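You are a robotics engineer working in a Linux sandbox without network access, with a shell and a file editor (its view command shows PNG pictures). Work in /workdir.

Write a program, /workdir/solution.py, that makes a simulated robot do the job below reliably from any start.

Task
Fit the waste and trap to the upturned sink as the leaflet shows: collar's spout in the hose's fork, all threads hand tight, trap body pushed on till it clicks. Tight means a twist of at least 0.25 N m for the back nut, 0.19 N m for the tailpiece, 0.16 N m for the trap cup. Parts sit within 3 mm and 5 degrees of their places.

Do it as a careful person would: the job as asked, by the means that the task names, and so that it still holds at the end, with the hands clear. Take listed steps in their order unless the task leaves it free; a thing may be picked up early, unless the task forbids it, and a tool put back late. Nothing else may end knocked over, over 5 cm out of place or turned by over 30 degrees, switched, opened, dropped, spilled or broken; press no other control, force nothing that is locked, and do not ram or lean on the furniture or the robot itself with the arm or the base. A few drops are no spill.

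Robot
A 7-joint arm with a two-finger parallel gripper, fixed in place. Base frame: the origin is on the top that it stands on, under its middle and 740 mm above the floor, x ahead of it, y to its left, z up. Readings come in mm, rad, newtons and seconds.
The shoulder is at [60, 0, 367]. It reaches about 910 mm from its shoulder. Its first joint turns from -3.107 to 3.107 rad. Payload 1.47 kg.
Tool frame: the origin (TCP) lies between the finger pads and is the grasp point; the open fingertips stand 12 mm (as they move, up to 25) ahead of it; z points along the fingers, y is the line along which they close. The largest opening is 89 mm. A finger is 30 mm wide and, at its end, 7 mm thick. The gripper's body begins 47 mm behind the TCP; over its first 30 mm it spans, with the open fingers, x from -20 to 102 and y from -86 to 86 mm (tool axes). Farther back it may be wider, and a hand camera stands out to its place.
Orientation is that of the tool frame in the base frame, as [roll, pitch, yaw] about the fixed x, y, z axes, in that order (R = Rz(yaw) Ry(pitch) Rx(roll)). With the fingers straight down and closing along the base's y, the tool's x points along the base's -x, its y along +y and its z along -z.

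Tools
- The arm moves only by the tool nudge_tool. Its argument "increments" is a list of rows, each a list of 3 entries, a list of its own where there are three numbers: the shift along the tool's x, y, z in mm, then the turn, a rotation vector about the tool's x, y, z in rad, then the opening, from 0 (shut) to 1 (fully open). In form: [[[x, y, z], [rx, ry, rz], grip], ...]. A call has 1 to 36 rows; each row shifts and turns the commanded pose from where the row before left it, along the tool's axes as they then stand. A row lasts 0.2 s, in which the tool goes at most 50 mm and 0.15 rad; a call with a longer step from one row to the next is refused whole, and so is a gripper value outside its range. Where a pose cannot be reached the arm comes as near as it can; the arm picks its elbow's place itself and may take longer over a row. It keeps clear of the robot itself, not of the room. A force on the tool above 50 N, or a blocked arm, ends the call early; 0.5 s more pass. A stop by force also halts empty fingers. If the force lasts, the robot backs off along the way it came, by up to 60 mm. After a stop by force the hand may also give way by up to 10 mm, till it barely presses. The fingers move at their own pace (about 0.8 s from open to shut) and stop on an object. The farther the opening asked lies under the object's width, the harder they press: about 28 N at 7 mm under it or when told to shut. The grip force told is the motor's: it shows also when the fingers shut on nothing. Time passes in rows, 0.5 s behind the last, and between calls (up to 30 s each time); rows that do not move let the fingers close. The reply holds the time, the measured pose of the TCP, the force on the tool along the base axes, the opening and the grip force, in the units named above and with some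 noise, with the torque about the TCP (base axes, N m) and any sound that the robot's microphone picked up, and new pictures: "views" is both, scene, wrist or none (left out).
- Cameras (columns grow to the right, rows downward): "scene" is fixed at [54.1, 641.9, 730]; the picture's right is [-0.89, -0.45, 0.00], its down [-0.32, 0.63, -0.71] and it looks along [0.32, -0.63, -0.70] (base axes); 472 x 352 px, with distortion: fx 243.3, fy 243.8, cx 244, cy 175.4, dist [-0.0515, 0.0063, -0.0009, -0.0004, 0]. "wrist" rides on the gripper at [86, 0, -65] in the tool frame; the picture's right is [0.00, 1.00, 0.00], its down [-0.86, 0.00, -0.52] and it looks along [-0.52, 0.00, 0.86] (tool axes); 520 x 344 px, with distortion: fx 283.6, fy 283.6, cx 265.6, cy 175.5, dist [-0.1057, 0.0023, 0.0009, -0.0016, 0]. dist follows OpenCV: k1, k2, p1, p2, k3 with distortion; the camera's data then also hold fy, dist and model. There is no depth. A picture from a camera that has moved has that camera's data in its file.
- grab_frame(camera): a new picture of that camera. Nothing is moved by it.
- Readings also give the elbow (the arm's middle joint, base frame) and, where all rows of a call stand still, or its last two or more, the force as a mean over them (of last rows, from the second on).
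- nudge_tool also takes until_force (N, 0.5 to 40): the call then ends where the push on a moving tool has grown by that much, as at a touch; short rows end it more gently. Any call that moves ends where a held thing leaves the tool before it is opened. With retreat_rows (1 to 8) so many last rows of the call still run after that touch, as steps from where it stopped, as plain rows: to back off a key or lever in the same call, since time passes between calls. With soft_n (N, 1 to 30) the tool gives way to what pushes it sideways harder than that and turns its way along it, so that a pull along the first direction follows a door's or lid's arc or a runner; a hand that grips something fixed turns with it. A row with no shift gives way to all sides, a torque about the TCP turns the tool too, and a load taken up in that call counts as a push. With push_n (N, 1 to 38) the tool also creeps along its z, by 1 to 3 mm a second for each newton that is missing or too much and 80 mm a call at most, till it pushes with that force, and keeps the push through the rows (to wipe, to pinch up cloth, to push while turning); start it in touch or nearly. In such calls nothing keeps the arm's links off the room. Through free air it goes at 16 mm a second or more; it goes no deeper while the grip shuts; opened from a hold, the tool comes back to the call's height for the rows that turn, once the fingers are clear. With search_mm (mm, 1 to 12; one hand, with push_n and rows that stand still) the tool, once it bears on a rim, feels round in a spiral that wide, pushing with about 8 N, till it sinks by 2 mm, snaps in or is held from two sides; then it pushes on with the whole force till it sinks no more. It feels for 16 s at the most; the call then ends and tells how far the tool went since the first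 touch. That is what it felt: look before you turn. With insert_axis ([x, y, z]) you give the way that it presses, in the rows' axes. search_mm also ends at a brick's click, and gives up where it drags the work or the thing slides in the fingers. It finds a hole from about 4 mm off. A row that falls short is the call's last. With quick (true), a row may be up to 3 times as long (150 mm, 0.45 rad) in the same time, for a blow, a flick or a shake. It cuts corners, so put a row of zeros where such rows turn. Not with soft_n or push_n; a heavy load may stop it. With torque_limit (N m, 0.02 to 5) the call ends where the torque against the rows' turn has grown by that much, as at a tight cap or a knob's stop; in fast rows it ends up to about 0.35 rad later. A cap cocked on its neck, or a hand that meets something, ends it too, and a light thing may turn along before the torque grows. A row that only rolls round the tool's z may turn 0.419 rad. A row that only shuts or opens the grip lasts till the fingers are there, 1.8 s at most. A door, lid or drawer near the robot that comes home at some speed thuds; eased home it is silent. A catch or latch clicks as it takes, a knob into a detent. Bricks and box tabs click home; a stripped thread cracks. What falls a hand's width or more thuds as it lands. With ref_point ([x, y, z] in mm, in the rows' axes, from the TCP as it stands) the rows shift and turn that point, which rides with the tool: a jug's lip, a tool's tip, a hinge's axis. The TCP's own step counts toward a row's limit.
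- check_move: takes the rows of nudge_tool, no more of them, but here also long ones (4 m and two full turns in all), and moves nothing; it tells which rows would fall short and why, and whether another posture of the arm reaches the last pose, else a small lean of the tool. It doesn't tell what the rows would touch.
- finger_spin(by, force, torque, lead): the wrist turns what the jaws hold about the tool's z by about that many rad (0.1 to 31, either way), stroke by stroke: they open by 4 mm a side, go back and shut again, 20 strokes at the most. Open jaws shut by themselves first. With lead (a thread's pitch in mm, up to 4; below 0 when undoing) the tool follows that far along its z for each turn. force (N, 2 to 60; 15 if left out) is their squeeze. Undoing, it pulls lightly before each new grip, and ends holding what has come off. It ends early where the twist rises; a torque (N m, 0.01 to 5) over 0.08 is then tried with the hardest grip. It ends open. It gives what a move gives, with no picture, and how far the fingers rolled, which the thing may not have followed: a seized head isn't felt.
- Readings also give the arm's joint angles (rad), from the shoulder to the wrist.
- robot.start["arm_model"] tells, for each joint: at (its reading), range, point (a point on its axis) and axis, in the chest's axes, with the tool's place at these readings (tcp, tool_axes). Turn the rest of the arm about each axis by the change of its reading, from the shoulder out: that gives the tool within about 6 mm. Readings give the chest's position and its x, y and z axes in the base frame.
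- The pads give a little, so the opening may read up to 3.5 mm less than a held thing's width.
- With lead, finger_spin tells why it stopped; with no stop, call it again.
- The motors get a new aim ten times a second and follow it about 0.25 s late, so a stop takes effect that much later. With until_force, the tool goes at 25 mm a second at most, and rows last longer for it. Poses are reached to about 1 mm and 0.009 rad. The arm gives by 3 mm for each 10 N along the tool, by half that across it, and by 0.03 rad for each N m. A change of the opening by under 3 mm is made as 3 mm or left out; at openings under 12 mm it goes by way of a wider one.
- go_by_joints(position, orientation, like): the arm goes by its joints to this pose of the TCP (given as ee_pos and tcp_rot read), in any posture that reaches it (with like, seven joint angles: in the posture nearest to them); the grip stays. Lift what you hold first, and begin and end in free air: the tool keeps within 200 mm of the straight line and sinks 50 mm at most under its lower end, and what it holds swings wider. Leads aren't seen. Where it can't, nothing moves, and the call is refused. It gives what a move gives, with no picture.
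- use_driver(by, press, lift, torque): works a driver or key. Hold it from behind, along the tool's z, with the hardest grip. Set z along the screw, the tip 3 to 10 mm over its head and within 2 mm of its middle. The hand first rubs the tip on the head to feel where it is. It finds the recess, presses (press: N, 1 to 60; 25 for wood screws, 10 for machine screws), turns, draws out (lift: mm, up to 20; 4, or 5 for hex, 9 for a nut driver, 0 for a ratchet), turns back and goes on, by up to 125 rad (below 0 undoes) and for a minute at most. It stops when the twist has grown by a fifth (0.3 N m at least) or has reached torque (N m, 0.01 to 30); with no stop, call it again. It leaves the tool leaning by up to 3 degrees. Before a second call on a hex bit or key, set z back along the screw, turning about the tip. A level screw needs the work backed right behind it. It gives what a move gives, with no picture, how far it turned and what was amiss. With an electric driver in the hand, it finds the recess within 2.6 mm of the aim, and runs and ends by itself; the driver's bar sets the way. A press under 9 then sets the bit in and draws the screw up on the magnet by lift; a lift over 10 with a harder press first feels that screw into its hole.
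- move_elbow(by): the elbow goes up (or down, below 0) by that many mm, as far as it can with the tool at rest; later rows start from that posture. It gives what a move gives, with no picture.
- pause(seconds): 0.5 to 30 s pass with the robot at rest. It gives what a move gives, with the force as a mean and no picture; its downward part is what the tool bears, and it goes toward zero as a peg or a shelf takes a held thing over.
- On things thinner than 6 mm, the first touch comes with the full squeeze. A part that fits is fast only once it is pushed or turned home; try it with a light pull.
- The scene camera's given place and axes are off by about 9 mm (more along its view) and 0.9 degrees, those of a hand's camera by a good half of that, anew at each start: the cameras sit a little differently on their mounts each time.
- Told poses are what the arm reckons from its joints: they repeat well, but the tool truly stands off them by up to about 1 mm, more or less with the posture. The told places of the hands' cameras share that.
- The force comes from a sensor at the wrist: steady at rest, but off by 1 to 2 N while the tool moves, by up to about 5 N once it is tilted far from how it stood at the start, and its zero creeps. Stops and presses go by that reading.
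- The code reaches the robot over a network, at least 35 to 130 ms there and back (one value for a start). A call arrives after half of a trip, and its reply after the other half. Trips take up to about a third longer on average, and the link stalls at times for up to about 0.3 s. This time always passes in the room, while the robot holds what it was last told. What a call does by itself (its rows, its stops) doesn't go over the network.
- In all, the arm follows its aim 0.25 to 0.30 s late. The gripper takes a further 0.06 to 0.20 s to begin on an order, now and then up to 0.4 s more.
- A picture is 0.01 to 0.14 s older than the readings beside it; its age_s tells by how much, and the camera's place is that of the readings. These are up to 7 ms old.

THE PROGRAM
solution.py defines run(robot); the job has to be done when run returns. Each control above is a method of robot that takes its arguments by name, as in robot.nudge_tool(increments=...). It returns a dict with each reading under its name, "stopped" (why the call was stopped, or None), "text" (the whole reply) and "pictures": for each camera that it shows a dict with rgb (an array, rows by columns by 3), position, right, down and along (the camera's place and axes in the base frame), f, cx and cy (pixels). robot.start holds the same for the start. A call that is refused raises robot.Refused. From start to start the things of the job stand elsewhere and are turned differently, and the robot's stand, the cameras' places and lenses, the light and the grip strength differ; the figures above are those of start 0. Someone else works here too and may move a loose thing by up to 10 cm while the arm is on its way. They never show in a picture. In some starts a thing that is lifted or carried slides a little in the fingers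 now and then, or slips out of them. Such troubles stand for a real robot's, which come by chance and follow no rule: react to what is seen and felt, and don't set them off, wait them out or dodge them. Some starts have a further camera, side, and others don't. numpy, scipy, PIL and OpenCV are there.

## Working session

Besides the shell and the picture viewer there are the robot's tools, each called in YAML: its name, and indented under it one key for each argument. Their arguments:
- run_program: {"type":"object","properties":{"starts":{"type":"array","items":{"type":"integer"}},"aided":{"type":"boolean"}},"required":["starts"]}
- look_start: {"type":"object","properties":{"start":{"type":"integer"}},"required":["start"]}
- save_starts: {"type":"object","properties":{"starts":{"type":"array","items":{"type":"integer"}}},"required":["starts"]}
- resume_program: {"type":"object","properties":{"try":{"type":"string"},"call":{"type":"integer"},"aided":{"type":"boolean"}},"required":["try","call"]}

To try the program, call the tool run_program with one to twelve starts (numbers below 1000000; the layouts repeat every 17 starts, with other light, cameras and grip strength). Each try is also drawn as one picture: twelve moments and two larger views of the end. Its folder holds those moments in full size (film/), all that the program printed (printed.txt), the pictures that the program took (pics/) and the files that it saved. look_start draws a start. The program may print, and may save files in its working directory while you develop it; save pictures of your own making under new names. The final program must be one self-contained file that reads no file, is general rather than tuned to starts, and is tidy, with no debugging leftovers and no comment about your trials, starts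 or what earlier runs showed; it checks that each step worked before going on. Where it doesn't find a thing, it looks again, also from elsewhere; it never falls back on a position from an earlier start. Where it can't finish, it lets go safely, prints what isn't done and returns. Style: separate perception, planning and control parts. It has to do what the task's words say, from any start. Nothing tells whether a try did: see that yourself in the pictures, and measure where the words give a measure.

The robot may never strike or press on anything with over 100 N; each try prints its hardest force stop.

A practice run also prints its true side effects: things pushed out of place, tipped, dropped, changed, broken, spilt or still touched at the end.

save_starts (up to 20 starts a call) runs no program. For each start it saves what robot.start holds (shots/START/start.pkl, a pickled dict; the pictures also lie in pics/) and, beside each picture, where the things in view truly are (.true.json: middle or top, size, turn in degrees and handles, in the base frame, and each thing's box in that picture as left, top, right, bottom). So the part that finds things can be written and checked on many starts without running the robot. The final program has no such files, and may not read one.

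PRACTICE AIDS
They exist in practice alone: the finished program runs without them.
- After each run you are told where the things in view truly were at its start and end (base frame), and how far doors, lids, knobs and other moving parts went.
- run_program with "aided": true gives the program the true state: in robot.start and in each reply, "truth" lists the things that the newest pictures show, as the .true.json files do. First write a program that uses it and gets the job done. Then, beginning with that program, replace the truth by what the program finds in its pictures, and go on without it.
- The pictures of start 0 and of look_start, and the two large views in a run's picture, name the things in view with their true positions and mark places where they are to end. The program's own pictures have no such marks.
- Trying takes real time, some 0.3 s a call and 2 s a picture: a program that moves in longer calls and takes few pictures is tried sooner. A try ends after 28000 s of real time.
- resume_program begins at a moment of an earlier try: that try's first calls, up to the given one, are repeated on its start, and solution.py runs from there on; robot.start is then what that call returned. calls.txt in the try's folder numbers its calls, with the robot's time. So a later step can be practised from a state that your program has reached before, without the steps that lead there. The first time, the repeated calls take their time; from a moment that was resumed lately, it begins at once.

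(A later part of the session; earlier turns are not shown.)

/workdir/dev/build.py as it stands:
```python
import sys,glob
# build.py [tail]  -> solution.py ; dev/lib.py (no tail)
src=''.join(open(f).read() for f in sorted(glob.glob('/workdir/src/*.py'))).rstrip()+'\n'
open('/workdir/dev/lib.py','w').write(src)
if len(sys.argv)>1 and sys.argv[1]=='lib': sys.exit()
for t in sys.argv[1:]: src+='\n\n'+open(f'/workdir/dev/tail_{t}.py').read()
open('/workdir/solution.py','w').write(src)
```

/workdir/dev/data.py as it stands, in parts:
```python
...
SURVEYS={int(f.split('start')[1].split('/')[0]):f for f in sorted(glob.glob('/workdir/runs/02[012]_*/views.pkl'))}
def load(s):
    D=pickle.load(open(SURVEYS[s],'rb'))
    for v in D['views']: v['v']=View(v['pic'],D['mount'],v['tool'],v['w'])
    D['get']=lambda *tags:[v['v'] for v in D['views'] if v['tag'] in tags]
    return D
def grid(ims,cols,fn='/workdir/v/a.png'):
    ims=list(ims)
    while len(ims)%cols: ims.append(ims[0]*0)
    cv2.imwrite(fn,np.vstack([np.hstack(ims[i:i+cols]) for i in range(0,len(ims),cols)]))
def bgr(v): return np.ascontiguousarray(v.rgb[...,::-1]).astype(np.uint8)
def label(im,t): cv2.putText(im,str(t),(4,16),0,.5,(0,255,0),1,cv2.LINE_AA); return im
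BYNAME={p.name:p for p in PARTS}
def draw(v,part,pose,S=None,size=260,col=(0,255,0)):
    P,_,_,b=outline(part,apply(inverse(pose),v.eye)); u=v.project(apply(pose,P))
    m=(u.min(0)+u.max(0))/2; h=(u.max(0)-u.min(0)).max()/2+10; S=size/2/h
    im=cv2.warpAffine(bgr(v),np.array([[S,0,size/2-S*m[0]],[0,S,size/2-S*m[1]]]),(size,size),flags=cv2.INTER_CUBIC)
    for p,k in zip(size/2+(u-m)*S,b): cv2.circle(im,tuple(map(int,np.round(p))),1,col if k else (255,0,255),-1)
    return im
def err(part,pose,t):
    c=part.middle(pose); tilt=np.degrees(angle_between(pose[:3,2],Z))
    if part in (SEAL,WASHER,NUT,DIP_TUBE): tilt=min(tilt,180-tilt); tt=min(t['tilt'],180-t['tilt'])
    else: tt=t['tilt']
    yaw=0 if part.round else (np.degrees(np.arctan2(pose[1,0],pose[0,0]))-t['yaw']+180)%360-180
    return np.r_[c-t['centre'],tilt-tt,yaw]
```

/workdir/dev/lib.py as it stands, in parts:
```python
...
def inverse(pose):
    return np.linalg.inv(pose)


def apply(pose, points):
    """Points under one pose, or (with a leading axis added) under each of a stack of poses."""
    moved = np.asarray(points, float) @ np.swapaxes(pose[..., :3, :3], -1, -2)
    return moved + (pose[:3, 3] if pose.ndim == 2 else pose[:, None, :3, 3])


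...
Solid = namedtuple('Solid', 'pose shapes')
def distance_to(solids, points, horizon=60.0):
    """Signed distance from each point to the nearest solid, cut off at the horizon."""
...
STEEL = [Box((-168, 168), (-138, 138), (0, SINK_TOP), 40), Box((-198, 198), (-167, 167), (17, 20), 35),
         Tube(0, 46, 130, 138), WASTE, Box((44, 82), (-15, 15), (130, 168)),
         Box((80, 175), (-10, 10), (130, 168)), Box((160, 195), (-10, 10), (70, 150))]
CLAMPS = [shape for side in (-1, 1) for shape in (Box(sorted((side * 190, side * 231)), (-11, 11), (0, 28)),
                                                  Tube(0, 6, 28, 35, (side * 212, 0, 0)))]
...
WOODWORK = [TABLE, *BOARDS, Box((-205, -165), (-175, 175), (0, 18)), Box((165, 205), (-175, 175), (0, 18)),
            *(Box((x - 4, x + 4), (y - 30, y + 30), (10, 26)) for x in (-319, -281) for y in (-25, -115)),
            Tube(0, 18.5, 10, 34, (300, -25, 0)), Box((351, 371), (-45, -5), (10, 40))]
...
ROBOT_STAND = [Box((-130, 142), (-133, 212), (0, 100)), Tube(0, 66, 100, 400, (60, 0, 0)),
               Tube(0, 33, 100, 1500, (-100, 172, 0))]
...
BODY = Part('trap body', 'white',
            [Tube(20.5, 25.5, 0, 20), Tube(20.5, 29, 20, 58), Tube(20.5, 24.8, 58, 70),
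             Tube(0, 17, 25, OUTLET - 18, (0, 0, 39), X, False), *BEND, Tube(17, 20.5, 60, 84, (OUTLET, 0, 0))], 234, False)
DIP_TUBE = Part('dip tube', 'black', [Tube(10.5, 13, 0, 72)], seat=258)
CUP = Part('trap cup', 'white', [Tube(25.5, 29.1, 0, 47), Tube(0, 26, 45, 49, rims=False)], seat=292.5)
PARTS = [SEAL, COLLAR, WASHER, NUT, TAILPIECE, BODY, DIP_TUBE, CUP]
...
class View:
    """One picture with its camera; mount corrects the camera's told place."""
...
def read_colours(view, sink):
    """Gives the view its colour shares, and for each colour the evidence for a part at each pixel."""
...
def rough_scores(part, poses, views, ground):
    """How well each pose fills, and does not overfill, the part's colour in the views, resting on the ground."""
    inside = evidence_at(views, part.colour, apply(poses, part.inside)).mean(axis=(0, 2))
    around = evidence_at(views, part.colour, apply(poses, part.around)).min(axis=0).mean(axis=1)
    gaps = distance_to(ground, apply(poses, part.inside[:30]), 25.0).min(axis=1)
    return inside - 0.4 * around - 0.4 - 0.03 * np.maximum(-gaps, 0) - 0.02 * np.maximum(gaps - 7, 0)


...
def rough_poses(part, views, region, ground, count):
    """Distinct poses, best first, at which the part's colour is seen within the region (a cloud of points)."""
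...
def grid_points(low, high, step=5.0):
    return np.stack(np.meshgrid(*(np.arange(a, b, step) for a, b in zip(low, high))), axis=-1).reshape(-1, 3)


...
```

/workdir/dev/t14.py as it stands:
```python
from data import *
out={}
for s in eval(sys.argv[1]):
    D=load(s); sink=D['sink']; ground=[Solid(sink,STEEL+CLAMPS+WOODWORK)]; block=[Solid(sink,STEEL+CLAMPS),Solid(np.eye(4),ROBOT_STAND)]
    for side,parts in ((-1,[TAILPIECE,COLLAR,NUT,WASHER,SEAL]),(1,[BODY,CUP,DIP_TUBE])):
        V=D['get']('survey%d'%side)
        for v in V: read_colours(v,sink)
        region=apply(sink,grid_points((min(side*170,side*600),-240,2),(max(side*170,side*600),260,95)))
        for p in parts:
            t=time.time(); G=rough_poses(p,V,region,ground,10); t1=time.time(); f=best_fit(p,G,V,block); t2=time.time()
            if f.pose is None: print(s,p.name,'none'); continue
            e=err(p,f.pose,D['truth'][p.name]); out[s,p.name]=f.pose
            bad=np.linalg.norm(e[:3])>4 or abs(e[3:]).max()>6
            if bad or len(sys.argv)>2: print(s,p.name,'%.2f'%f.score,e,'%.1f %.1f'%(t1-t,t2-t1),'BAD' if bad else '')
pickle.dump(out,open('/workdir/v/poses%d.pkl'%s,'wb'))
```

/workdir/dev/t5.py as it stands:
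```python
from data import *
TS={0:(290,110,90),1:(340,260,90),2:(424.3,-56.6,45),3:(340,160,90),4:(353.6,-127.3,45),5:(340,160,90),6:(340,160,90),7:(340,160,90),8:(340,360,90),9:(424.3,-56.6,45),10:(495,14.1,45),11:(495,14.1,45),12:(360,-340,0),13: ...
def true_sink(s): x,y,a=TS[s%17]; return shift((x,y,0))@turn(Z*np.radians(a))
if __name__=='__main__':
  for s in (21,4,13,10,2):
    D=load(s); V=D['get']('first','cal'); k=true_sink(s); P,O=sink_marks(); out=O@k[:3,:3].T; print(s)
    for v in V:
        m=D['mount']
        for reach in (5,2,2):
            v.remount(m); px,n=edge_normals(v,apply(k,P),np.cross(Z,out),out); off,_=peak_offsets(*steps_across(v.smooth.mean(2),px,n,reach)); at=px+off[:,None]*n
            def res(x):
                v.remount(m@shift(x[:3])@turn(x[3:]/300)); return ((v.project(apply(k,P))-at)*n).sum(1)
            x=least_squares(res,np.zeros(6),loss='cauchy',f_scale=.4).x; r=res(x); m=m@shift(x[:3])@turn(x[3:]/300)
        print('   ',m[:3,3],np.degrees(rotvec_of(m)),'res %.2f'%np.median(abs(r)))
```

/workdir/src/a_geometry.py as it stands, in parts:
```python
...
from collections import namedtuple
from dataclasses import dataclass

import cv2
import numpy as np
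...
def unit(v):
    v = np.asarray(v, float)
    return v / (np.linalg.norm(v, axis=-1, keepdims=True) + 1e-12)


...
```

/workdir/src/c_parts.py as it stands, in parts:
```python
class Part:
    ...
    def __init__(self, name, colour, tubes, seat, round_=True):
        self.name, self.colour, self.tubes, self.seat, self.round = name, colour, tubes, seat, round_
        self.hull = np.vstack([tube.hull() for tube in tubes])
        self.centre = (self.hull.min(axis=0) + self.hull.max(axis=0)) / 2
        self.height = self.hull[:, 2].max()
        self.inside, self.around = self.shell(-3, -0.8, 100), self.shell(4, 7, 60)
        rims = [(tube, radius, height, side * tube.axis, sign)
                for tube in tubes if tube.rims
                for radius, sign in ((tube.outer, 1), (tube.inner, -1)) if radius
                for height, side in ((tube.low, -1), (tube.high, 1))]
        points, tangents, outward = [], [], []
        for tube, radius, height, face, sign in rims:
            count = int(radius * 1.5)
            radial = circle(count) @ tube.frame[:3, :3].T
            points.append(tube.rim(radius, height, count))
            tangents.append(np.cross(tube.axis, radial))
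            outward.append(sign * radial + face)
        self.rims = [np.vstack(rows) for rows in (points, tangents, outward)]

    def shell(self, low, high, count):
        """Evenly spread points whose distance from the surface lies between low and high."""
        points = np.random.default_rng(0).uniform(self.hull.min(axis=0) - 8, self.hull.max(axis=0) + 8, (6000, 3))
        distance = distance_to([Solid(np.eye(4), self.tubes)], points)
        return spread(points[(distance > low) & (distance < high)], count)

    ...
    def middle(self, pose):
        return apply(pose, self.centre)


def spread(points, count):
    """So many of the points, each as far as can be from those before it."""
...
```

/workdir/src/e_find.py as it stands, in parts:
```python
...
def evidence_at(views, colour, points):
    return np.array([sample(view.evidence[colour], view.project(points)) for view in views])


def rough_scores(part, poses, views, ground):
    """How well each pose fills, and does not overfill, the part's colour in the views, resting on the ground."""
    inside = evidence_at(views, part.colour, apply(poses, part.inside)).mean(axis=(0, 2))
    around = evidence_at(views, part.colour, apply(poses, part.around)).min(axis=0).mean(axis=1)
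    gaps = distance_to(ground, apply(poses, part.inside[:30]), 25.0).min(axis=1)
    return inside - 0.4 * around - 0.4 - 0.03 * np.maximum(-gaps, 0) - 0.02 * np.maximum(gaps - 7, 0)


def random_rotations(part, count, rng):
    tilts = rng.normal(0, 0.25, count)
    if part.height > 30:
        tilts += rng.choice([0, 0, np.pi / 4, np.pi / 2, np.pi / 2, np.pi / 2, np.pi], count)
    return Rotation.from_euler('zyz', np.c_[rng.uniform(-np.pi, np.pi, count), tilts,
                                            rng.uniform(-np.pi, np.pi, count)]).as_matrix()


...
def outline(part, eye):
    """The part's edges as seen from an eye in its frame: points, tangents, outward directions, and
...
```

View /workdir/v/a.png

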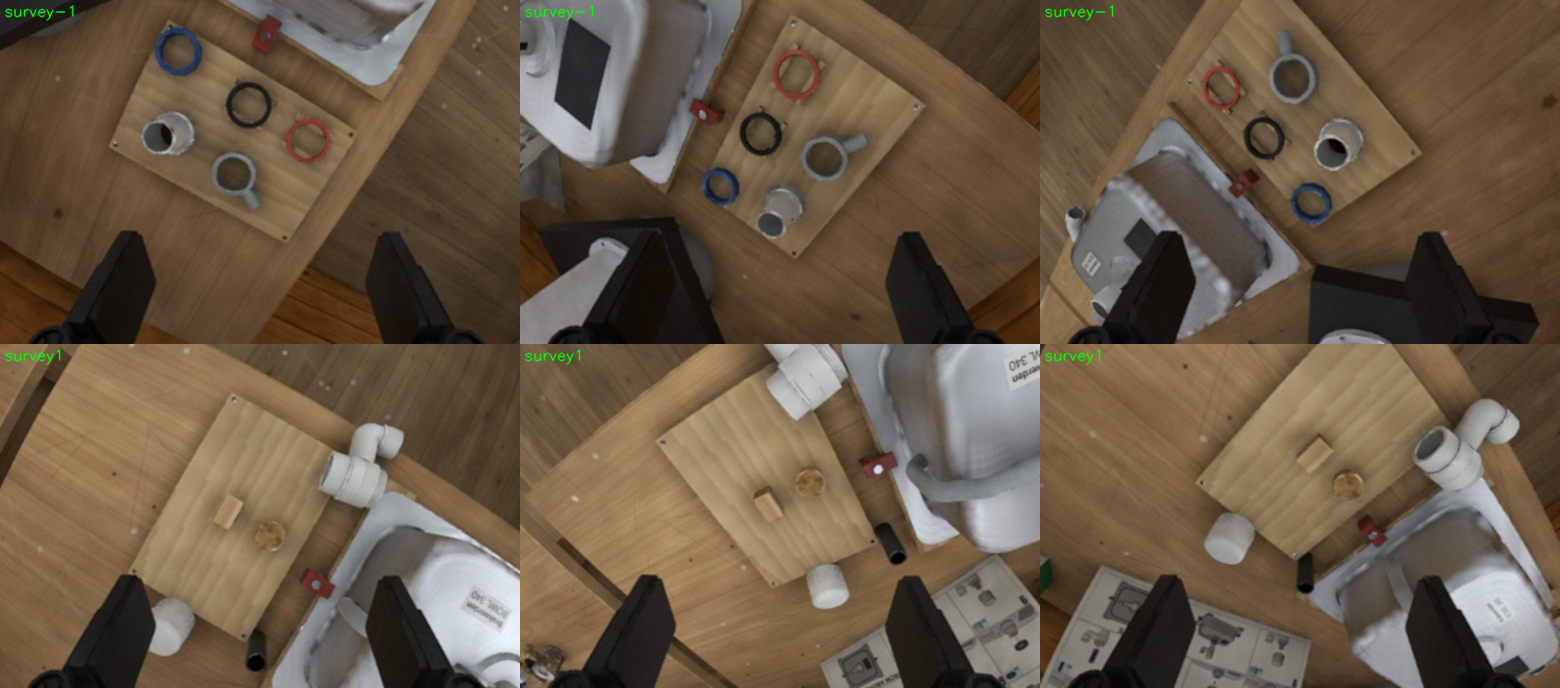

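View /workdir/start0/pics/000_scene.png

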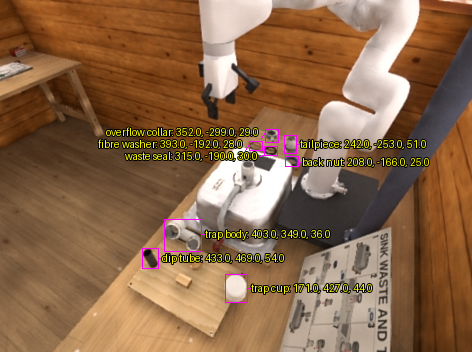

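```bash
cd /workdir/dev && cat > t16.py <<'E'
from data import *
ims=[]
p=BYNAME[sys.argv[2]]; side=1 if p in (BODY,CUP,DIP_TUBE) else -1
for s in eval(sys.argv[1]):
    D=load(s); sink=D['sink']; ground=[Solid(sink,STEEL+CLAMPS+WOODWORK)]; block=[Solid(sink,STEEL+CLAMPS),Solid(np.eye(4),ROBOT_STAND)]
    V=D['get']('survey%d'%side)
    for v in V: read_colours(v,sink)
    region=apply(sink,grid_points((min(side*170,side*600),-240,2),(max(side*170,side*600),260,95)))
    G=rough_poses(p,V,region,ground,10)
    print(s,rough_scores(p,np.array(G),V,ground),[int(np.linalg.norm(err(p,g,D['truth'][p.name])[:3])) for g in G])
    for v in V: ims.append(label(draw(v,p,G[0]),s))
    for v in V:
        e=v.evidence[p.colour]; w=View.__new__(View); w.__dict__.update(v.__dict__); w.rgb=np.dstack([(e+1)*127]*3)
        ims.append(draw(w,p,G[0]))
grid(ims,6)
E
OMP_NUM_THREADS=1 python3 t16.py "[2,3,4,5,6]" "trap body"
```

```text
2 [0.47 0.43 0.4  0.4  0.4  0.4  0.39 0.39 0.39 0.38] [56, 52, 52, 53, 6, 52, 51, 52, 319, 17]
3 [0.46 0.46 0.43 0.42 0.41 0.41 0.39 0.39 0.39 0.37] [4, 6, 59, 46, 14, 57, 2, 11, 9, 52]
4 [0.45 0.44 0.44 0.43 0.42 0.41 0.41 0.4  0.4  0.4 ] [36, 2, 34, 39, 53, 52, 37, 35, 34, 16]
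5 [0.43 0.37 0.36 0.36 0.36 0.35 0.35 0.35 0.35 0.34] [18, 161, 24, 169, 163, 164, 166, 157, 165, 49]
6 [0.45 0.44 0.43 0.43 0.42 0.42 0.41 0.4  0.39 0.39] [11, 56, 12, 63, 19, 56, 25, 12, 18, 54]
```

View /workdir/v/a.png

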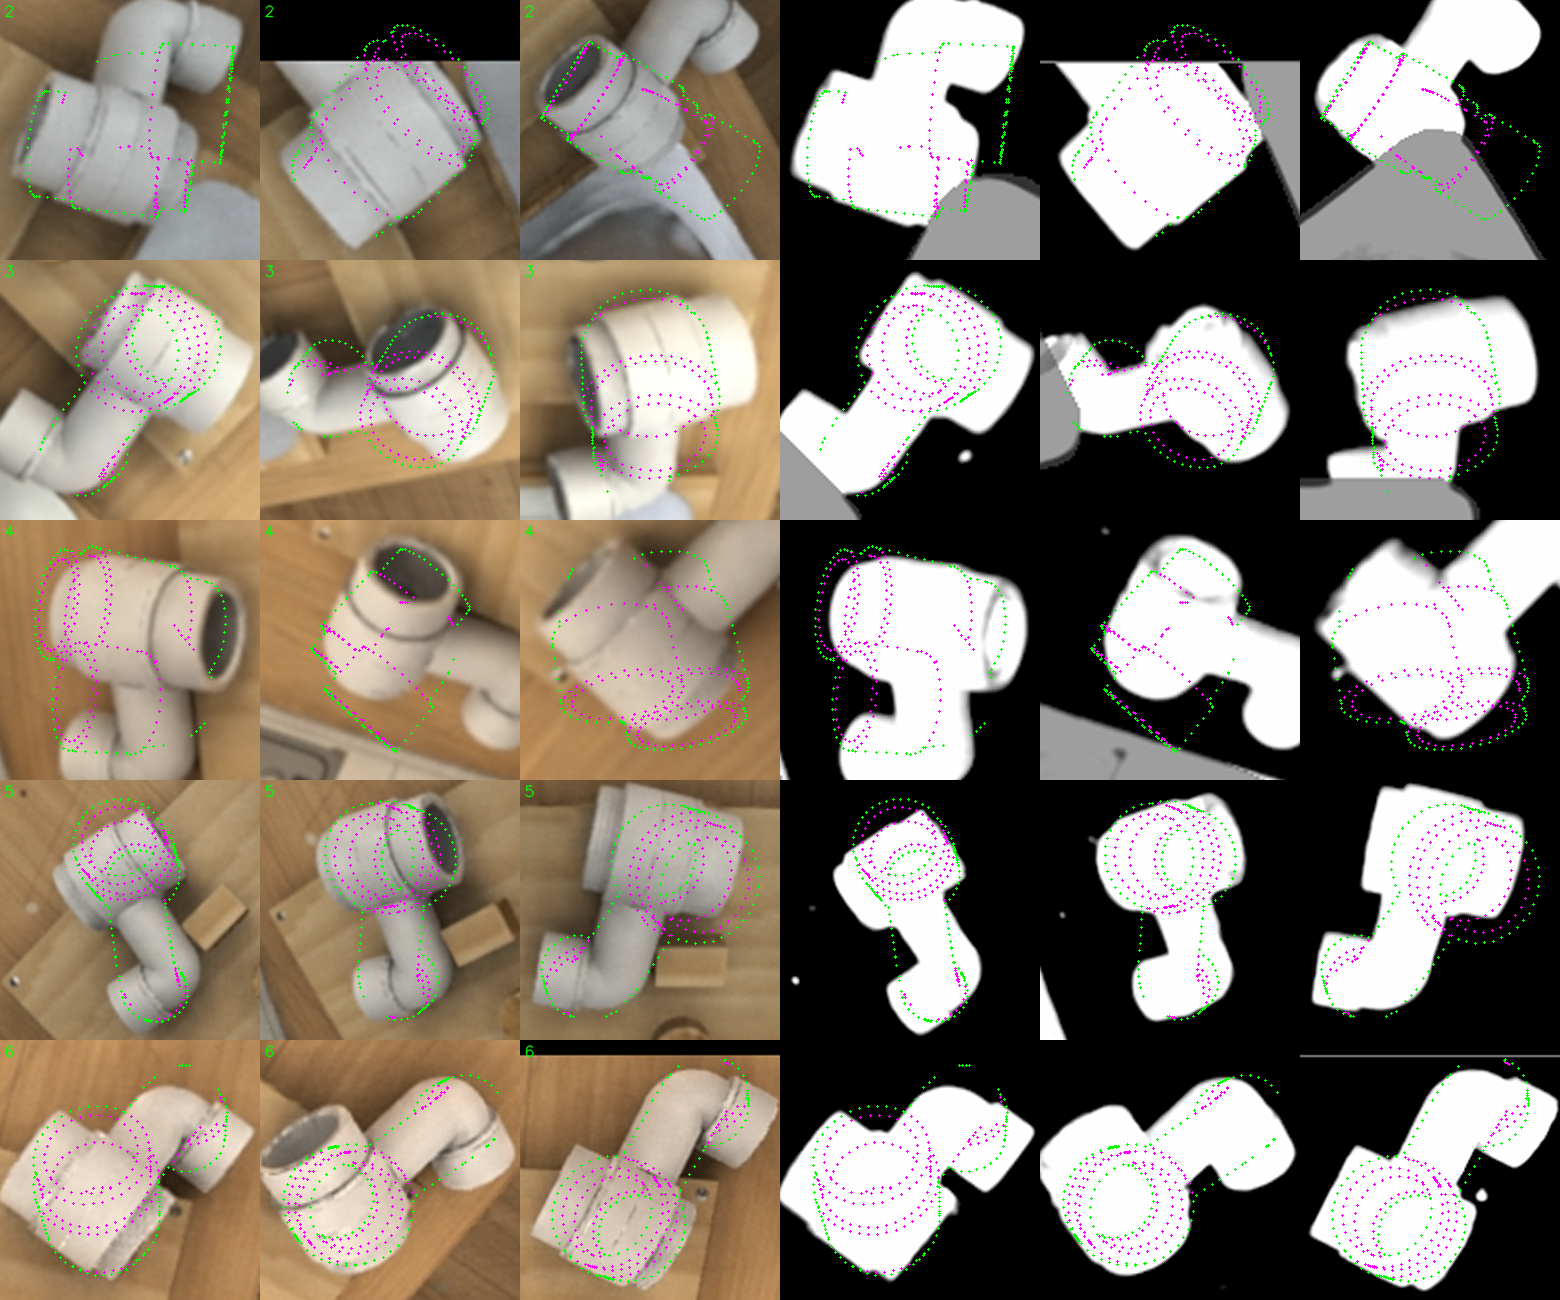

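```bash
cd /workdir && python3 - <<'E'
import re
f='src/e_find.py'; s=open(f).read()
old=s[s.index('def rough_scores'):s.index('def random_rotations')]
new='''SIGHT_LINES = spread(unit(np.random.default_rng(0).normal(size=(4000, 3))), 300)


@lru_cache(maxsize=None)
def halos(part):
    """For each sight line, points just outside the part's silhouette."""
    rows = []
    for line in SIGHT_LINES:
        points, _, across, border = outline(part, part.centre + 300 * line)
        rows.append(spread((points + 4 * across)[border], 40))
    return np.array(rows)


def rough_scores(part, poses, views, ground):
    """How well each pose fills, and does not overfill, the part's colour in the views, resting on the ground."""
    scores = evidence_at(views, part.colour, apply(poses, part.inside)).mean(axis=(0, 2))
    for view in views:
        toward = (view.eye - part.middle(poses)) @ poses[:, :3, :3]
        halo = apply(poses, halos(part)[(toward[:, 0] @ SIGHT_LINES.T).argmax(axis=1)])
        scores -= 0.6 * evidence_at([view], part.colour, halo)[0].mean(axis=1) / len(views)
    gaps = distance_to(ground, apply(poses, part.inside[:30]), 25.0).min(axis=1)
    return scores - 0.6 - 0.03 * np.maximum(-gaps, 0) - 0.02 * np.maximum(gaps - 7, 0)


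'''
s=s.replace(old,new); open(f,'w').write(s)
f='src/a_geometry.py'; s=open(f).read()
s=s.replace('from dataclasses import dataclass\n','from dataclasses import dataclass\nfrom functools import lru_cache\n'); open(f,'w').write(s)
f='src/c_parts.py'; s=open(f).read()
s=s.replace("self.inside, self.around = self.shell(-3, -0.8, 100), self.shell(4, 7, 60)","self.inside = self.shell(-3, -0.8, 80)"); open(f,'w').write(s)
E
python3 dev/build.py lib; cd dev; export OMP_NUM_THREADS=1; (python3 t14.py "[0,1,2,3,4,5,6,7,8,9,10]" > /tmp/a.txt &  python3 t14.py "[11,12,13,14,15,16,17,21,23,30,32]" > /tmp/b.txt; wait); cat /tmp/a.txt /tmp/b.txt
```

```text
11 tailpiece 0.01 [-240.42    2.51   13.43   -9.81    0.  ] 6.1 1.1 BAD
11 trap cup 0.16 [115.6  -21.32   9.73   1.     0.  ] 3.9 0.6 BAD
13 trap body -0.04 [-21.1    4.61  38.74  -6.6  -10.21] 2.8 1.3 BAD
13 trap cup 0.39 [ 0.59  2.07 -3.63  1.14  0.  ] 3.5 0.6 BAD
14 dip tube 0.29 [-2.96 -1.2  -3.15  0.8   0.  ] 2.8 0.6 BAD
15 trap body 0.13 [-6.38 10.67 32.54 -1.29  1.75] 3.0 1.3 BAD
15 trap cup 0.10 [158.81 168.4   11.72  64.16   0.  ] 3.0 0.6 BAD
21 overflow collar 0.23 [-3.93 -1.3   2.33  3.93 -1.39] 3.4 0.7 BAD
21 waste seal 0.28 [-2.19 -1.88  3.59  0.73  0.  ] 3.8 0.3 BAD
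21 dip tube 0.15 [-2.13 -1.67  6.79 -0.83  0.  ] 2.9 0.6 BAD
30 trap body 0.12 [ -33.72  -11.04   38.42    3.42 -116.66] 3.0 1.4 BAD
32 trap cup 0.06 [158.04 166.42  10.6   65.42   0.  ] 3.6 0.6 BAD
```

```bash
cd /workdir/dev && export OMP_NUM_THREADS=1; python3 t16.py "[13,15,30]" "trap body"; cp ../v/a.png ../v/b.png; python3 - <<'E'
from data import *
ims=[]
for s,tag in ((11,'survey-1'),(11,'survey1'),(13,'survey1'),(15,'survey1')):
    D=load(s); ims+=[label(bgr(v),s) for v in D['get'](tag)]
grid(ims,3)
E
```

```text
13 [0.4  0.36 0.29 0.23 0.28 0.27 0.25 0.24 0.16 0.2 ] [48, 45, 45, 120, 114, 50, 102, 25, 19, 48]
15 [0.47 0.43 0.4  0.38 0.29 0.34 0.34 0.32 0.28 0.29] [50, 40, 54, 54, 55, 45, 4, 56, 15, 44]
30 [0.56 0.37 0.37 0.34 0.32 0.28 0.28 0.27 0.26 0.25] [55, 48, 46, 115, 105, 53, 51, 42, 12, 49]
```

View /workdir/v/a.png

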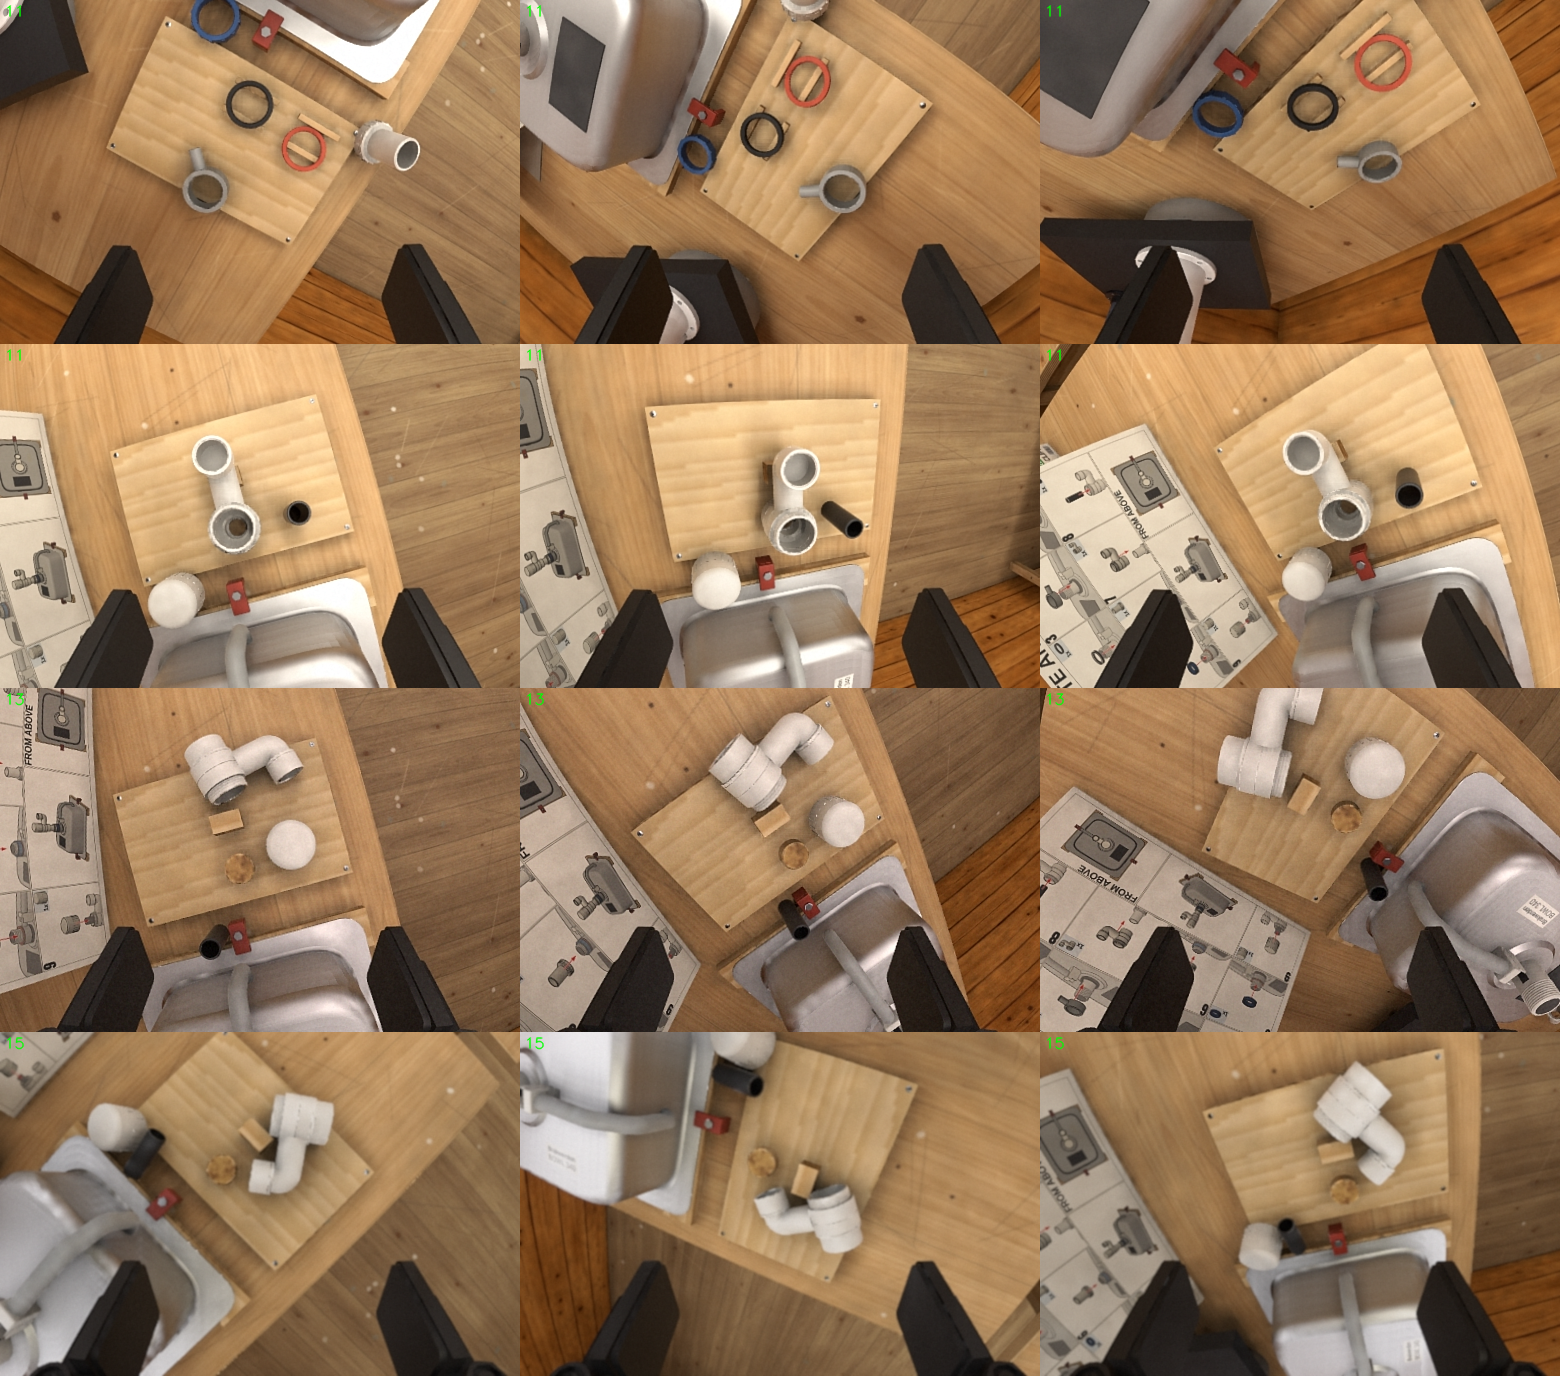

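```bash
cd /workdir/dev && python3 - <<'E'
from t5 import *
R={}
for s in range(17):
    D=pickle.load(open(SURVEYS[s],'rb')); k=true_sink(s)
    row=''
    for p in PARTS:
        t=D['truth'][p.name]; c=apply(inverse(k),t['centre']); R.setdefault(p.name,[]).append(c)
        row+='|%4d %4d %2d %3d %3d'%(*c,t['tilt'],np.hypot(t['centre'][0]-60,t['centre'][1]))
    print('%2d'%s,row)
for n,c in R.items(): print(n,np.min(c,0),np.max(c,0))
print(D['truth'].keys()); print(D['truth']['trap body'])
E
```

```text
 0 |-300  -25 30   0 318|-409  -62 29   0 417|-302 -103 28   0 384|-276   82 25   0 222|-363   47 51   0 311| 239 -113 36  49 489| 359 -142 54   0 599| 317  119 44   0 441
 1 |-341   -4 27  10 295|-429 -160 29   0 471|-303 -111 28   0 393|-311   77 25   0 209|-475  -49 33   0 393| 335  -24 60   0 668| 304 -127 54   0 696| 373   83 44   0 662
 2 |-299  -24 30   0 332|-392  -63 29   0 401|-299 -115 28   0 421|-285   85 25   0 222|-379   43 51   0 301| 245 -171 35  91 659| 239  113 36   0 493| 358  149 34  21 594
 3 |-338  -26 27  11 354|-491  -79 11   0 488|-341 -103 25  10 423|-322   73 25   0 262|-477   68 41  23 381| 262 -113 42  84 576| 381  -62 54   0 640| 349   42 44   0 561
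 4 |-312  -14 27  11 368|-401 -154 29   0 534|-302 -123 28   0 460|-344  110 25   0 294|-437   -6 51   0 441| 346  134 35  90 491| 241 -159 26  66 581| 355  -90 44   0 611
 5 |-301  -14 30   0 326|-416  -81 29   0 442|-332 -118 26  12 433|-311   70 25   0 258|-429   66 51   0 343| 394   11 43  90 615| 240   70 36   0 452| 369 -153 44   0 684
 6 |-336  -22 27  11 349|-465 -141 21  14 519|-302 -103 28   0 408|-478   26  7   0 406|-233  117 41  23 178| 449 -129 35  90 734| 226  -94 36   0 538| 338  103 44   0 528
 7 |-300  -25 30   0 335|-409 -139 29   0 487|-300 -115 28   0 419|-271   66 25   0 241|-467  110 41  25 350| 382  -10 60   0 615| 225 -129 32  93 561| 385  107 44   0 571
 8 |-313  -15 27  11 298|-470  -57 11   0 354|-300 -115 28   0 399|-259   75 25   0 228|-438   48 51   0 244| 266 -107 41  90 736| 339  -82 54   0 787| 248  130 34  21 626
 9 |-299  -24 30   0 332|-376 -101 29   0 430|-299 -115 28   0 421|-386  -12 25   0 353|-482  -36 33   0 426| 335  -24 60   0 640| 227   44 36   0 512| 311 -128 44   0 678
10 |-299  -25 30   0 323|-393  -21 29   0 328|-311 -122 28   0 420|-277   80 25   0 220|-372  107 51   0 197| 229  -70 43  88 659| 167 -211 36   0 703| 370  -75 44   0 782
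11 |-299  -25 30   0 323|-413  -19 29   0 331|-314 -111 28  16 409|-229   60 25   0 252|-258 -200 41  22 501| 334  -24 60   0 727| 297  -96 54   0 730| 233   70 44   0 595
12 |-300  -25 30   0 365|-397  -93 29   0 443|-300 -115 28   0 455|-365   60 25   0 287|-475   45 33   0 343| 354   42 43  90 718| 369 -119 54   0 811| 298 -109 44   0 747
13 |-343   64 22   0 253|-486 -142 11   0 504|-300 -115 28   0 405|-478  -43  7   0 419|-513  136 24  98 335| 427  -65 43  90 724| 218   29 36   0 497| 312  -93 44   0 642
14 |-314  -30 30  12 277|-428  -95 29   0 325|-315 -106 24   9 349|-287   79 25   0 194|-383   96 51   0 136| 283   61 43  90 713| 218  147 36   0 633| 231 -137 44   0 739
15 |-300  -25 30   0 359|-424  -48 29   0 454|-313 -103 25  11 433|-257  113 19  26 222|-392   59 51   0 358| 381  -66 43  90 601| 241   64 26  66 412| 240  113 34  23 387
16 |-317   44 22   0 259|-461 -182 11   0 525|-333 -109 26  12 407|-495   21  7   0 385|-484  -88 33   0 458| 365 -186 33  85 740| 232 -182 36   0 639| 300   76 44   0 549
waste seal [-343.  -30.   22.] [-299.6   64.    30. ]
overflow collar [-491. -182.   11.] [-376.68  -19.16   29.  ]
fibre washer [-341.   -123.81   24.  ] [-299.6 -103.    28. ]
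back nut [-495.  -43.    7.] [-229.17  113.     25.  ]
tailpiece [-513.   -200.18   24.  ] [-233.  137.   51.]
trap body [ 229.74 -186.     33.  ] [449.   134.99  60.  ]
dip tube [ 167.51 -211.5    26.  ] [381. 147.  54.]
trap cup [ 231. -154.   34.] [385.   149.13  44.  ]
dict_keys(['waste seal', 'overflow collar', 'fibre washer', 'dip tube', 'back nut', 'tailpiece', 'trap body', 'trap cup'])
{'name': 'trap body', 'centre': [526.0, 575.0, 33.0], 'size': [128.0, 58.0, 84.0], 'yaw': -121.0, 'tilt': 85, 'foot_top_z': [-4.0, 71.0]}
```

```bash
cd /workdir && cat dev/exp_lib.py | head -120; for r in 011 012 013 014 015 016 017 018; do echo "== $r"; awk '/^def run/,0' runs/${r}_start35/solution.py | head -60; done 2>/dev/null | cut -c1-220 | head -220
```

```text
def down(yaw):
    # tool x points to azimuth yaw (deg), z down
    a=np.radians(yaw); x=np.array([np.cos(a),np.sin(a),0]); z=np.array([0,0,-1.]); return np.c_[x,np.cross(z,x),z]
def tip(w): return 12+np.sqrt(55**2-(35.465-(89-w)/2)**2)-42.04
def st(a,tag,extra=True):
    L=a.last; t=L['text'].split('\n')
    keep=[l for l in t if not l.startswith(('clock','ee_pos','tcp_rot','ft_force','torque:','width','gripper_force','joint','elbow','chest'))]
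    print(tag,np.round(a.p,1),'F',L['ft_force'],'T',L['torque'],'w',L['width'],L['gripper_force'],L['stopped'] or '','|'.join(keep))
def tr(a,name):
    r=a.r.grab_frame(camera='scene')
    for t in r['truth']:
        if t['name']==name: print('   truth',name,t['centre'],t['yaw'],t['tilt'])
def grip(a,w):
    a.g=max(0,min(1,w/89)); a.last=a.r.nudge_tool(increments=[[[0,0,0],[0,0,0],a.g]],views='none')
def over(a,xy,yaw,z=300,goj=True):
    p=np.r_[xy,z]; R=down(yaw)
    if a.p[2]<z-5: a.move(np.r_[a.p[:2],z])
    a.goj(p,R,like=canon(p,R).tolist())
def exact(a,p,R):
    a.move(p,R)
def lower(a,dz,f,step=3,**k):
    n=int(np.ceil(abs(dz)/step)); v=a.R.T@np.array([0,0,-dz/n])
    a.last=a.r.nudge_tool(increments=[[v.tolist(),[0,0,0],a.g]]*n,until_force=f,views='none',**k)
W=np.array([339.6,260.2])
def pick(a,name,c,yaw,w0,w1,zt,n=(0,0,1),wd=58):
    # c: point on the axis at fingertip level
    n=unit(n); over(a,c[:2],yaw); grip(a,w0)
    z=-n; y=unit(np.cross(z,down(yaw)[:,0])); R=np.c_[np.cross(y,z),y,z]
    p=np.array(c)+n*(tip(wd)+zt)
    a.move(p+n*70,R); a.move(p,R); grip(a,w1); st(a,name+' grip'); a.move(p+[0,0,80],R); st(a,'lift'); a.snap(); tr(a,name)
def st(a,tag,extra=True):
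    L=a.last; t=L['text'].split('\n')
    keep=[l for l in t if not l.startswith(('clock','ee_pos','tcp_rot','ft_force','torque:','width','gripper_force','joint','elbow','chest'))]
    s='|'.join(keep).replace('the force on the tool changed by as much as was asked; the commanded pose now lies on the row\'s line, as far along as the tool got','TOUCH')
    print(tag,np.round(a.p,1),'F',L['ft_force'],'T',L['torque'],'w',L['width'],L['gripper_force'],s)
def tr(a,name):
    for cam in ('wrist','scene'):
      for t in a.r.grab_frame(camera=cam)['truth']:
        if t['name']==name: print('   truth',name,t['centre'],t['yaw'],t['tilt']); return
def spin(a,name,tq,by=12,n=4,force=15):
    for i in range(n):
        a.last=a.r.finger_spin(by=by,force=force,torque=tq,lead=3); st(a,'spin'); tr(a,name); a.g=a.last['width']/89
        if 'stopped:' in a.last['text']: break
def pick2(a,name,p,yaw,w0,zover=250):
    over(a,p[:2],yaw,z=zover); grip(a,w0); R=down(yaw)
    a.move(np.array(p)+[0,0,60],R); a.move(p,R); grip(a,0); st(a,name+' grip'); a.move(np.array(p)+[0,0,90],R); st(a,'lift'); tr(a,name)
def carry(a,xy,yaw,z):
    a.move(np.r_[a.p[:2]*0.9,z]); over(a,xy,yaw,z)
def curve(a,name,step,n):
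    grip(a,0); out=[]
    def tz(k=3):
        v=[]
        for i in range(k):
            a.last=a.r.nudge_tool(increments=[[[0,0,0],[0,0,0],0]],views='none'); v.append(a.last['torque'][2])
        return np.mean(v)
    def yaw():
        T={t['name']:t['yaw'] for t in a.r.grab_frame(camera='scene')['truth']}
        return [T.get(k) for k in name]
    print('t0 %.3f'%tz(),yaw(),a.last['joint angles'][6])
    for i in range(n):
        a.last=a.r.nudge_tool(increments=[[[0,0,step/2*3/6.28],[0,0,step/2],0]]*2,views='none'); h=[l for l in a.last['text'].split('\n') if 'heard' in l]
        print('%.0f T %.3f'%(np.degrees(step*(i+1)),tz()),yaw(),h)
def wind(a,j7):
    d=j7-a.last['joint angles'][6]; n=int(np.ceil(abs(d)/.4))
    a.last=a.r.nudge_tool(increments=[[[0,0,0],[0,0,d/n],a.g]]*n,views='none')
== 011
def run(robot):
    a=Arm(robot)
    n=unit([-0.02,-0.18,0.98]); c=np.array([343.6,-80.2,27.2])
    over(a,c[:2],90); grip(a,28)
    z=-n; y=unit(np.cross(z,down(90)[:,0])); R=np.c_[np.cross(y,z),y,z]
    p=c+n*(tip(12)-3)+y*23; a.move(p+n*70,R); a.move(p,R); a.snap()
    grip(a,0); st(a,'pinch')
    a.move(p+[0,0,80],R); st(a,'lift'); tr(a,'waste seal')
    R=down(270); xy=W+R[:2,1]*23
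    over(a,xy,270,z=260); st(a,'over'); tr(a,'waste seal')
    a.move(np.r_[xy,230],R); tr(a,'waste seal'); lower(a,15,3,1.5); st(a,'low'); tr(a,'waste seal')
    grip(a,24); st(a,'open'); tr(a,'waste seal')
    a.move(np.r_[xy,260]); tr(a,'waste seal')
== 012
def run(robot):
    a=Arm(robot); a.g=a.last['width']/89
    pick(a,'overflow collar',[505.8,-156.7,18],-116+180,76,0,4)
    over(a,W,270,z=270); a.move(np.r_[W,230],down(270)); tr(a,'overflow collar'); lower(a,75,5); st(a,'low'); tr(a,'overflow collar')
    grip(a,75); a.move(np.r_[W,260]); tr(a,'overflow collar')
    pick(a,'fibre washer',[451,-42.3,26],181,72,0,-3)
    over(a,W,270,z=270); a.move(np.r_[W,228],down(270)); lower(a,75,5); st(a,'low'); tr(a,'fibre washer')
    grip(a,75); a.move(np.r_[W,260]); tr(a,'fibre washer')
    pick(a,'back nut',[263,-50.7,18],90,72,0,3)
    over(a,W,270,z=270); a.move(np.r_[W,230],down(270)); lower(a,50,5,2); st(a,'low'); tr(a,'back nut')
== 013
def run(robot):
    a=Arm(robot); a.g=a.last['width']/89
    pick(a,'fibre washer',[451,-42.3,26],1,72,0,-3)
    over(a,W,270,z=270); a.move(np.r_[W,228],down(270)); lower(a,75,5); st(a,'low'); tr(a,'fibre washer')
    grip(a,75); a.move(np.r_[W,260]); tr(a,'fibre washer')
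    pick(a,'back nut',[263,-50.7,18],90,72,0,3)
    over(a,W,270,z=270); a.move(np.r_[W,230],down(270)); lower(a,50,5,2); st(a,'low'); tr(a,'back nut')
    for i in range(3):
        a.last=robot.finger_spin(by=12,force=15,torque=0.32,lead=3); st(a,'spin'); tr(a,'back nut')
== 014
def run(robot):
    a=Arm(robot); a.g=a.last['width']/89
    pick2(a,'tailpiece',[388.7,-214.6,56],90,60,300)
    carry(a,W,270,300); a.move(np.r_[W,262],down(270)); lower(a,50,5,2); st(a,'low'); tr(a,'tailpiece')
    spin(a,'tailpiece',0.26)
    a.move(np.r_[W,330])
    pick2(a,'trap body',[365,560.3,74],90,80,330)
    carry(a,W,90,360); a.move(np.r_[W,316],down(90)); tr(a,'trap body'); lower(a,50,4,2); st(a,'low'); tr(a,'trap body')
    for f in (8,16,24,32):
        lower(a,20,f,1); st(a,'push%d'%f); tr(a,'trap body')
        if 'click' in a.last['text']: break
== 015
def run(robot):
    a=Arm(robot); a.g=a.last['width']/89
    a.move(a.p+[0,0,7]); grip(a,80); a.move(np.r_[W,370]); tr(a,'trap body')
    a.move([420,500,300],down(90))
    pick2(a,'dip tube',[468,564,92],50,50,200)
    a.move([420,480,330],down(90)); over(a,W,0,400); tr(a,'dip tube'); a.move(np.r_[W,385],down(0)); 
    lower(a,70,3,2); st(a,'low'); tr(a,'dip tube')
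    for f in (6,12,20):
        lower(a,20,f,1); st(a,'push%d'%f); tr(a,'dip tube')
        if 'heard' in a.last['text']: break
    grip(a,50); a.move(np.r_[W,400]); tr(a,'dip tube')
    over(a,[257,600],90,330)
    pick2(a,'trap cup',[256.6,633,60],90,80,250)
    a.move([300,520,330],down(90)); over(a,W,0,420); a.move(np.r_[W,385],down(0)); lower(a,70,4,2); st(a,'low'); tr(a,'trap cup')
    spin(a,'trap cup',0.22); tr(a,'trap body')
    a.move(np.r_[W,420]); tr(a,'trap cup')
== 016
def run(robot):
    a=Arm(robot); a.g=a.last['width']/89
    wind(a,-2.5)
    curve(a,['back nut'],np.radians(12),22)
== 017
def run(robot):
    a=Arm(robot); a.g=a.last['width']/89
    cup=a.p[2]>300; name=['trap cup','trap body','tailpiece'] if cup else ['tailpiece','back nut']
    wind(a,-2.5); grip(a,0)
    a.last=robot.nudge_tool(increments=[[[0,0,.1],[0,0,.21],0]]*24,views='none'); grip(a,72); wind(a,-2.5)
    curve(a,name,np.radians(8),22)
== 018
def run(robot):
    a=Arm(robot); a.g=a.last['width']/89
    cup=a.p[2]>300; name=['trap cup','trap body','tailpiece'] if cup else ['tailpiece','back nut']
    wind(a,-2.5); grip(a,0)
    a.last=robot.nudge_tool(increments=[[[0,0,.1],[0,0,.21],0]]*24,views='none'); grip(a,72); wind(a,-2.5)
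    curve(a,name,np.radians(8),22)
```

```bash
cd /workdir && sed -n 1,170p runs/015_start35/calls.txt | cut -c1-170 | awk 'NR%1==0' | head -60; ls runs/015_start35/pics | head -50
```

```text
1 2.5 s go_by_joints
2 4.1 s nudge_tool
3 5.8 s nudge_tool
4 6.8 s nudge_tool
5 6.9 s grab_frame
6 8.2 s nudge_tool
7 9.2 s nudge_tool
8 9.3 s grab_frame
9 10.5 s nudge_tool
10 16.3 s go_by_joints
11 16.4 s grab_frame
12 17.4 s nudge_tool
13 17.5 s grab_frame
14 19.6 s nudge_tool
15 19.7 s grab_frame
16 21.0 s nudge_tool
17 21.1 s grab_frame
18 21.9 s nudge_tool
19 22.0 s grab_frame
20 22.9 s nudge_tool
21 28.0 s go_by_joints
22 29.4 s nudge_tool
23 31.1 s nudge_tool
24 32.2 s nudge_tool
25 34.1 s nudge_tool
26 35.3 s nudge_tool
27 35.4 s grab_frame
28 35.5 s grab_frame
29 37.1 s nudge_tool
30 42.2 s go_by_joints
31 43.0 s nudge_tool
32 43.1 s grab_frame
33 47.3 s nudge_tool
34 47.4 s grab_frame
35 48.6 s nudge_tool
36 49.7 s nudge_tool
37 49.8 s grab_frame
38 50.6 s nudge_tool
39 54.2 s go_by_joints
40 55.6 s nudge_tool
41 57.2 s nudge_tool
42 58.2 s nudge_tool
43 60.0 s nudge_tool
44 61.1 s nudge_tool
45 61.2 s grab_frame
46 61.3 s grab_frame
47 62.7 s nudge_tool
48 66.3 s go_by_joints
49 67.2 s nudge_tool
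50 70.8 s nudge_tool
51 71.1 s grab_frame
52 72.3 s nudge_tool
53 73.4 s nudge_tool
54 73.5 s grab_frame
55 74.4 s nudge_tool
56 79.9 s go_by_joints
57 81.3 s nudge_tool
58 82.9 s nudge_tool
59 84.0 s nudge_tool
60 85.8 s nudge_tool
141_wrist.json
141_wrist.png
145_wrist.json
145_wrist.png
154_wrist.json
154_wrist.png
158_wrist.json
158_wrist.png
162_wrist.json
162_wrist.png
164_wrist.json
164_wrist.png
166_wrist.json
166_wrist.png
168_wrist.json
168_wrist.png
171_wrist.json
171_wrist.png
180_wrist.json
180_wrist.png
186_wrist.json
186_wrist.png
189_wrist.json
189_wrist.png
192_wrist.json
192_wrist.png
193_wrist.json
193_wrist.png
195_wrist.json
195_wrist.png
```

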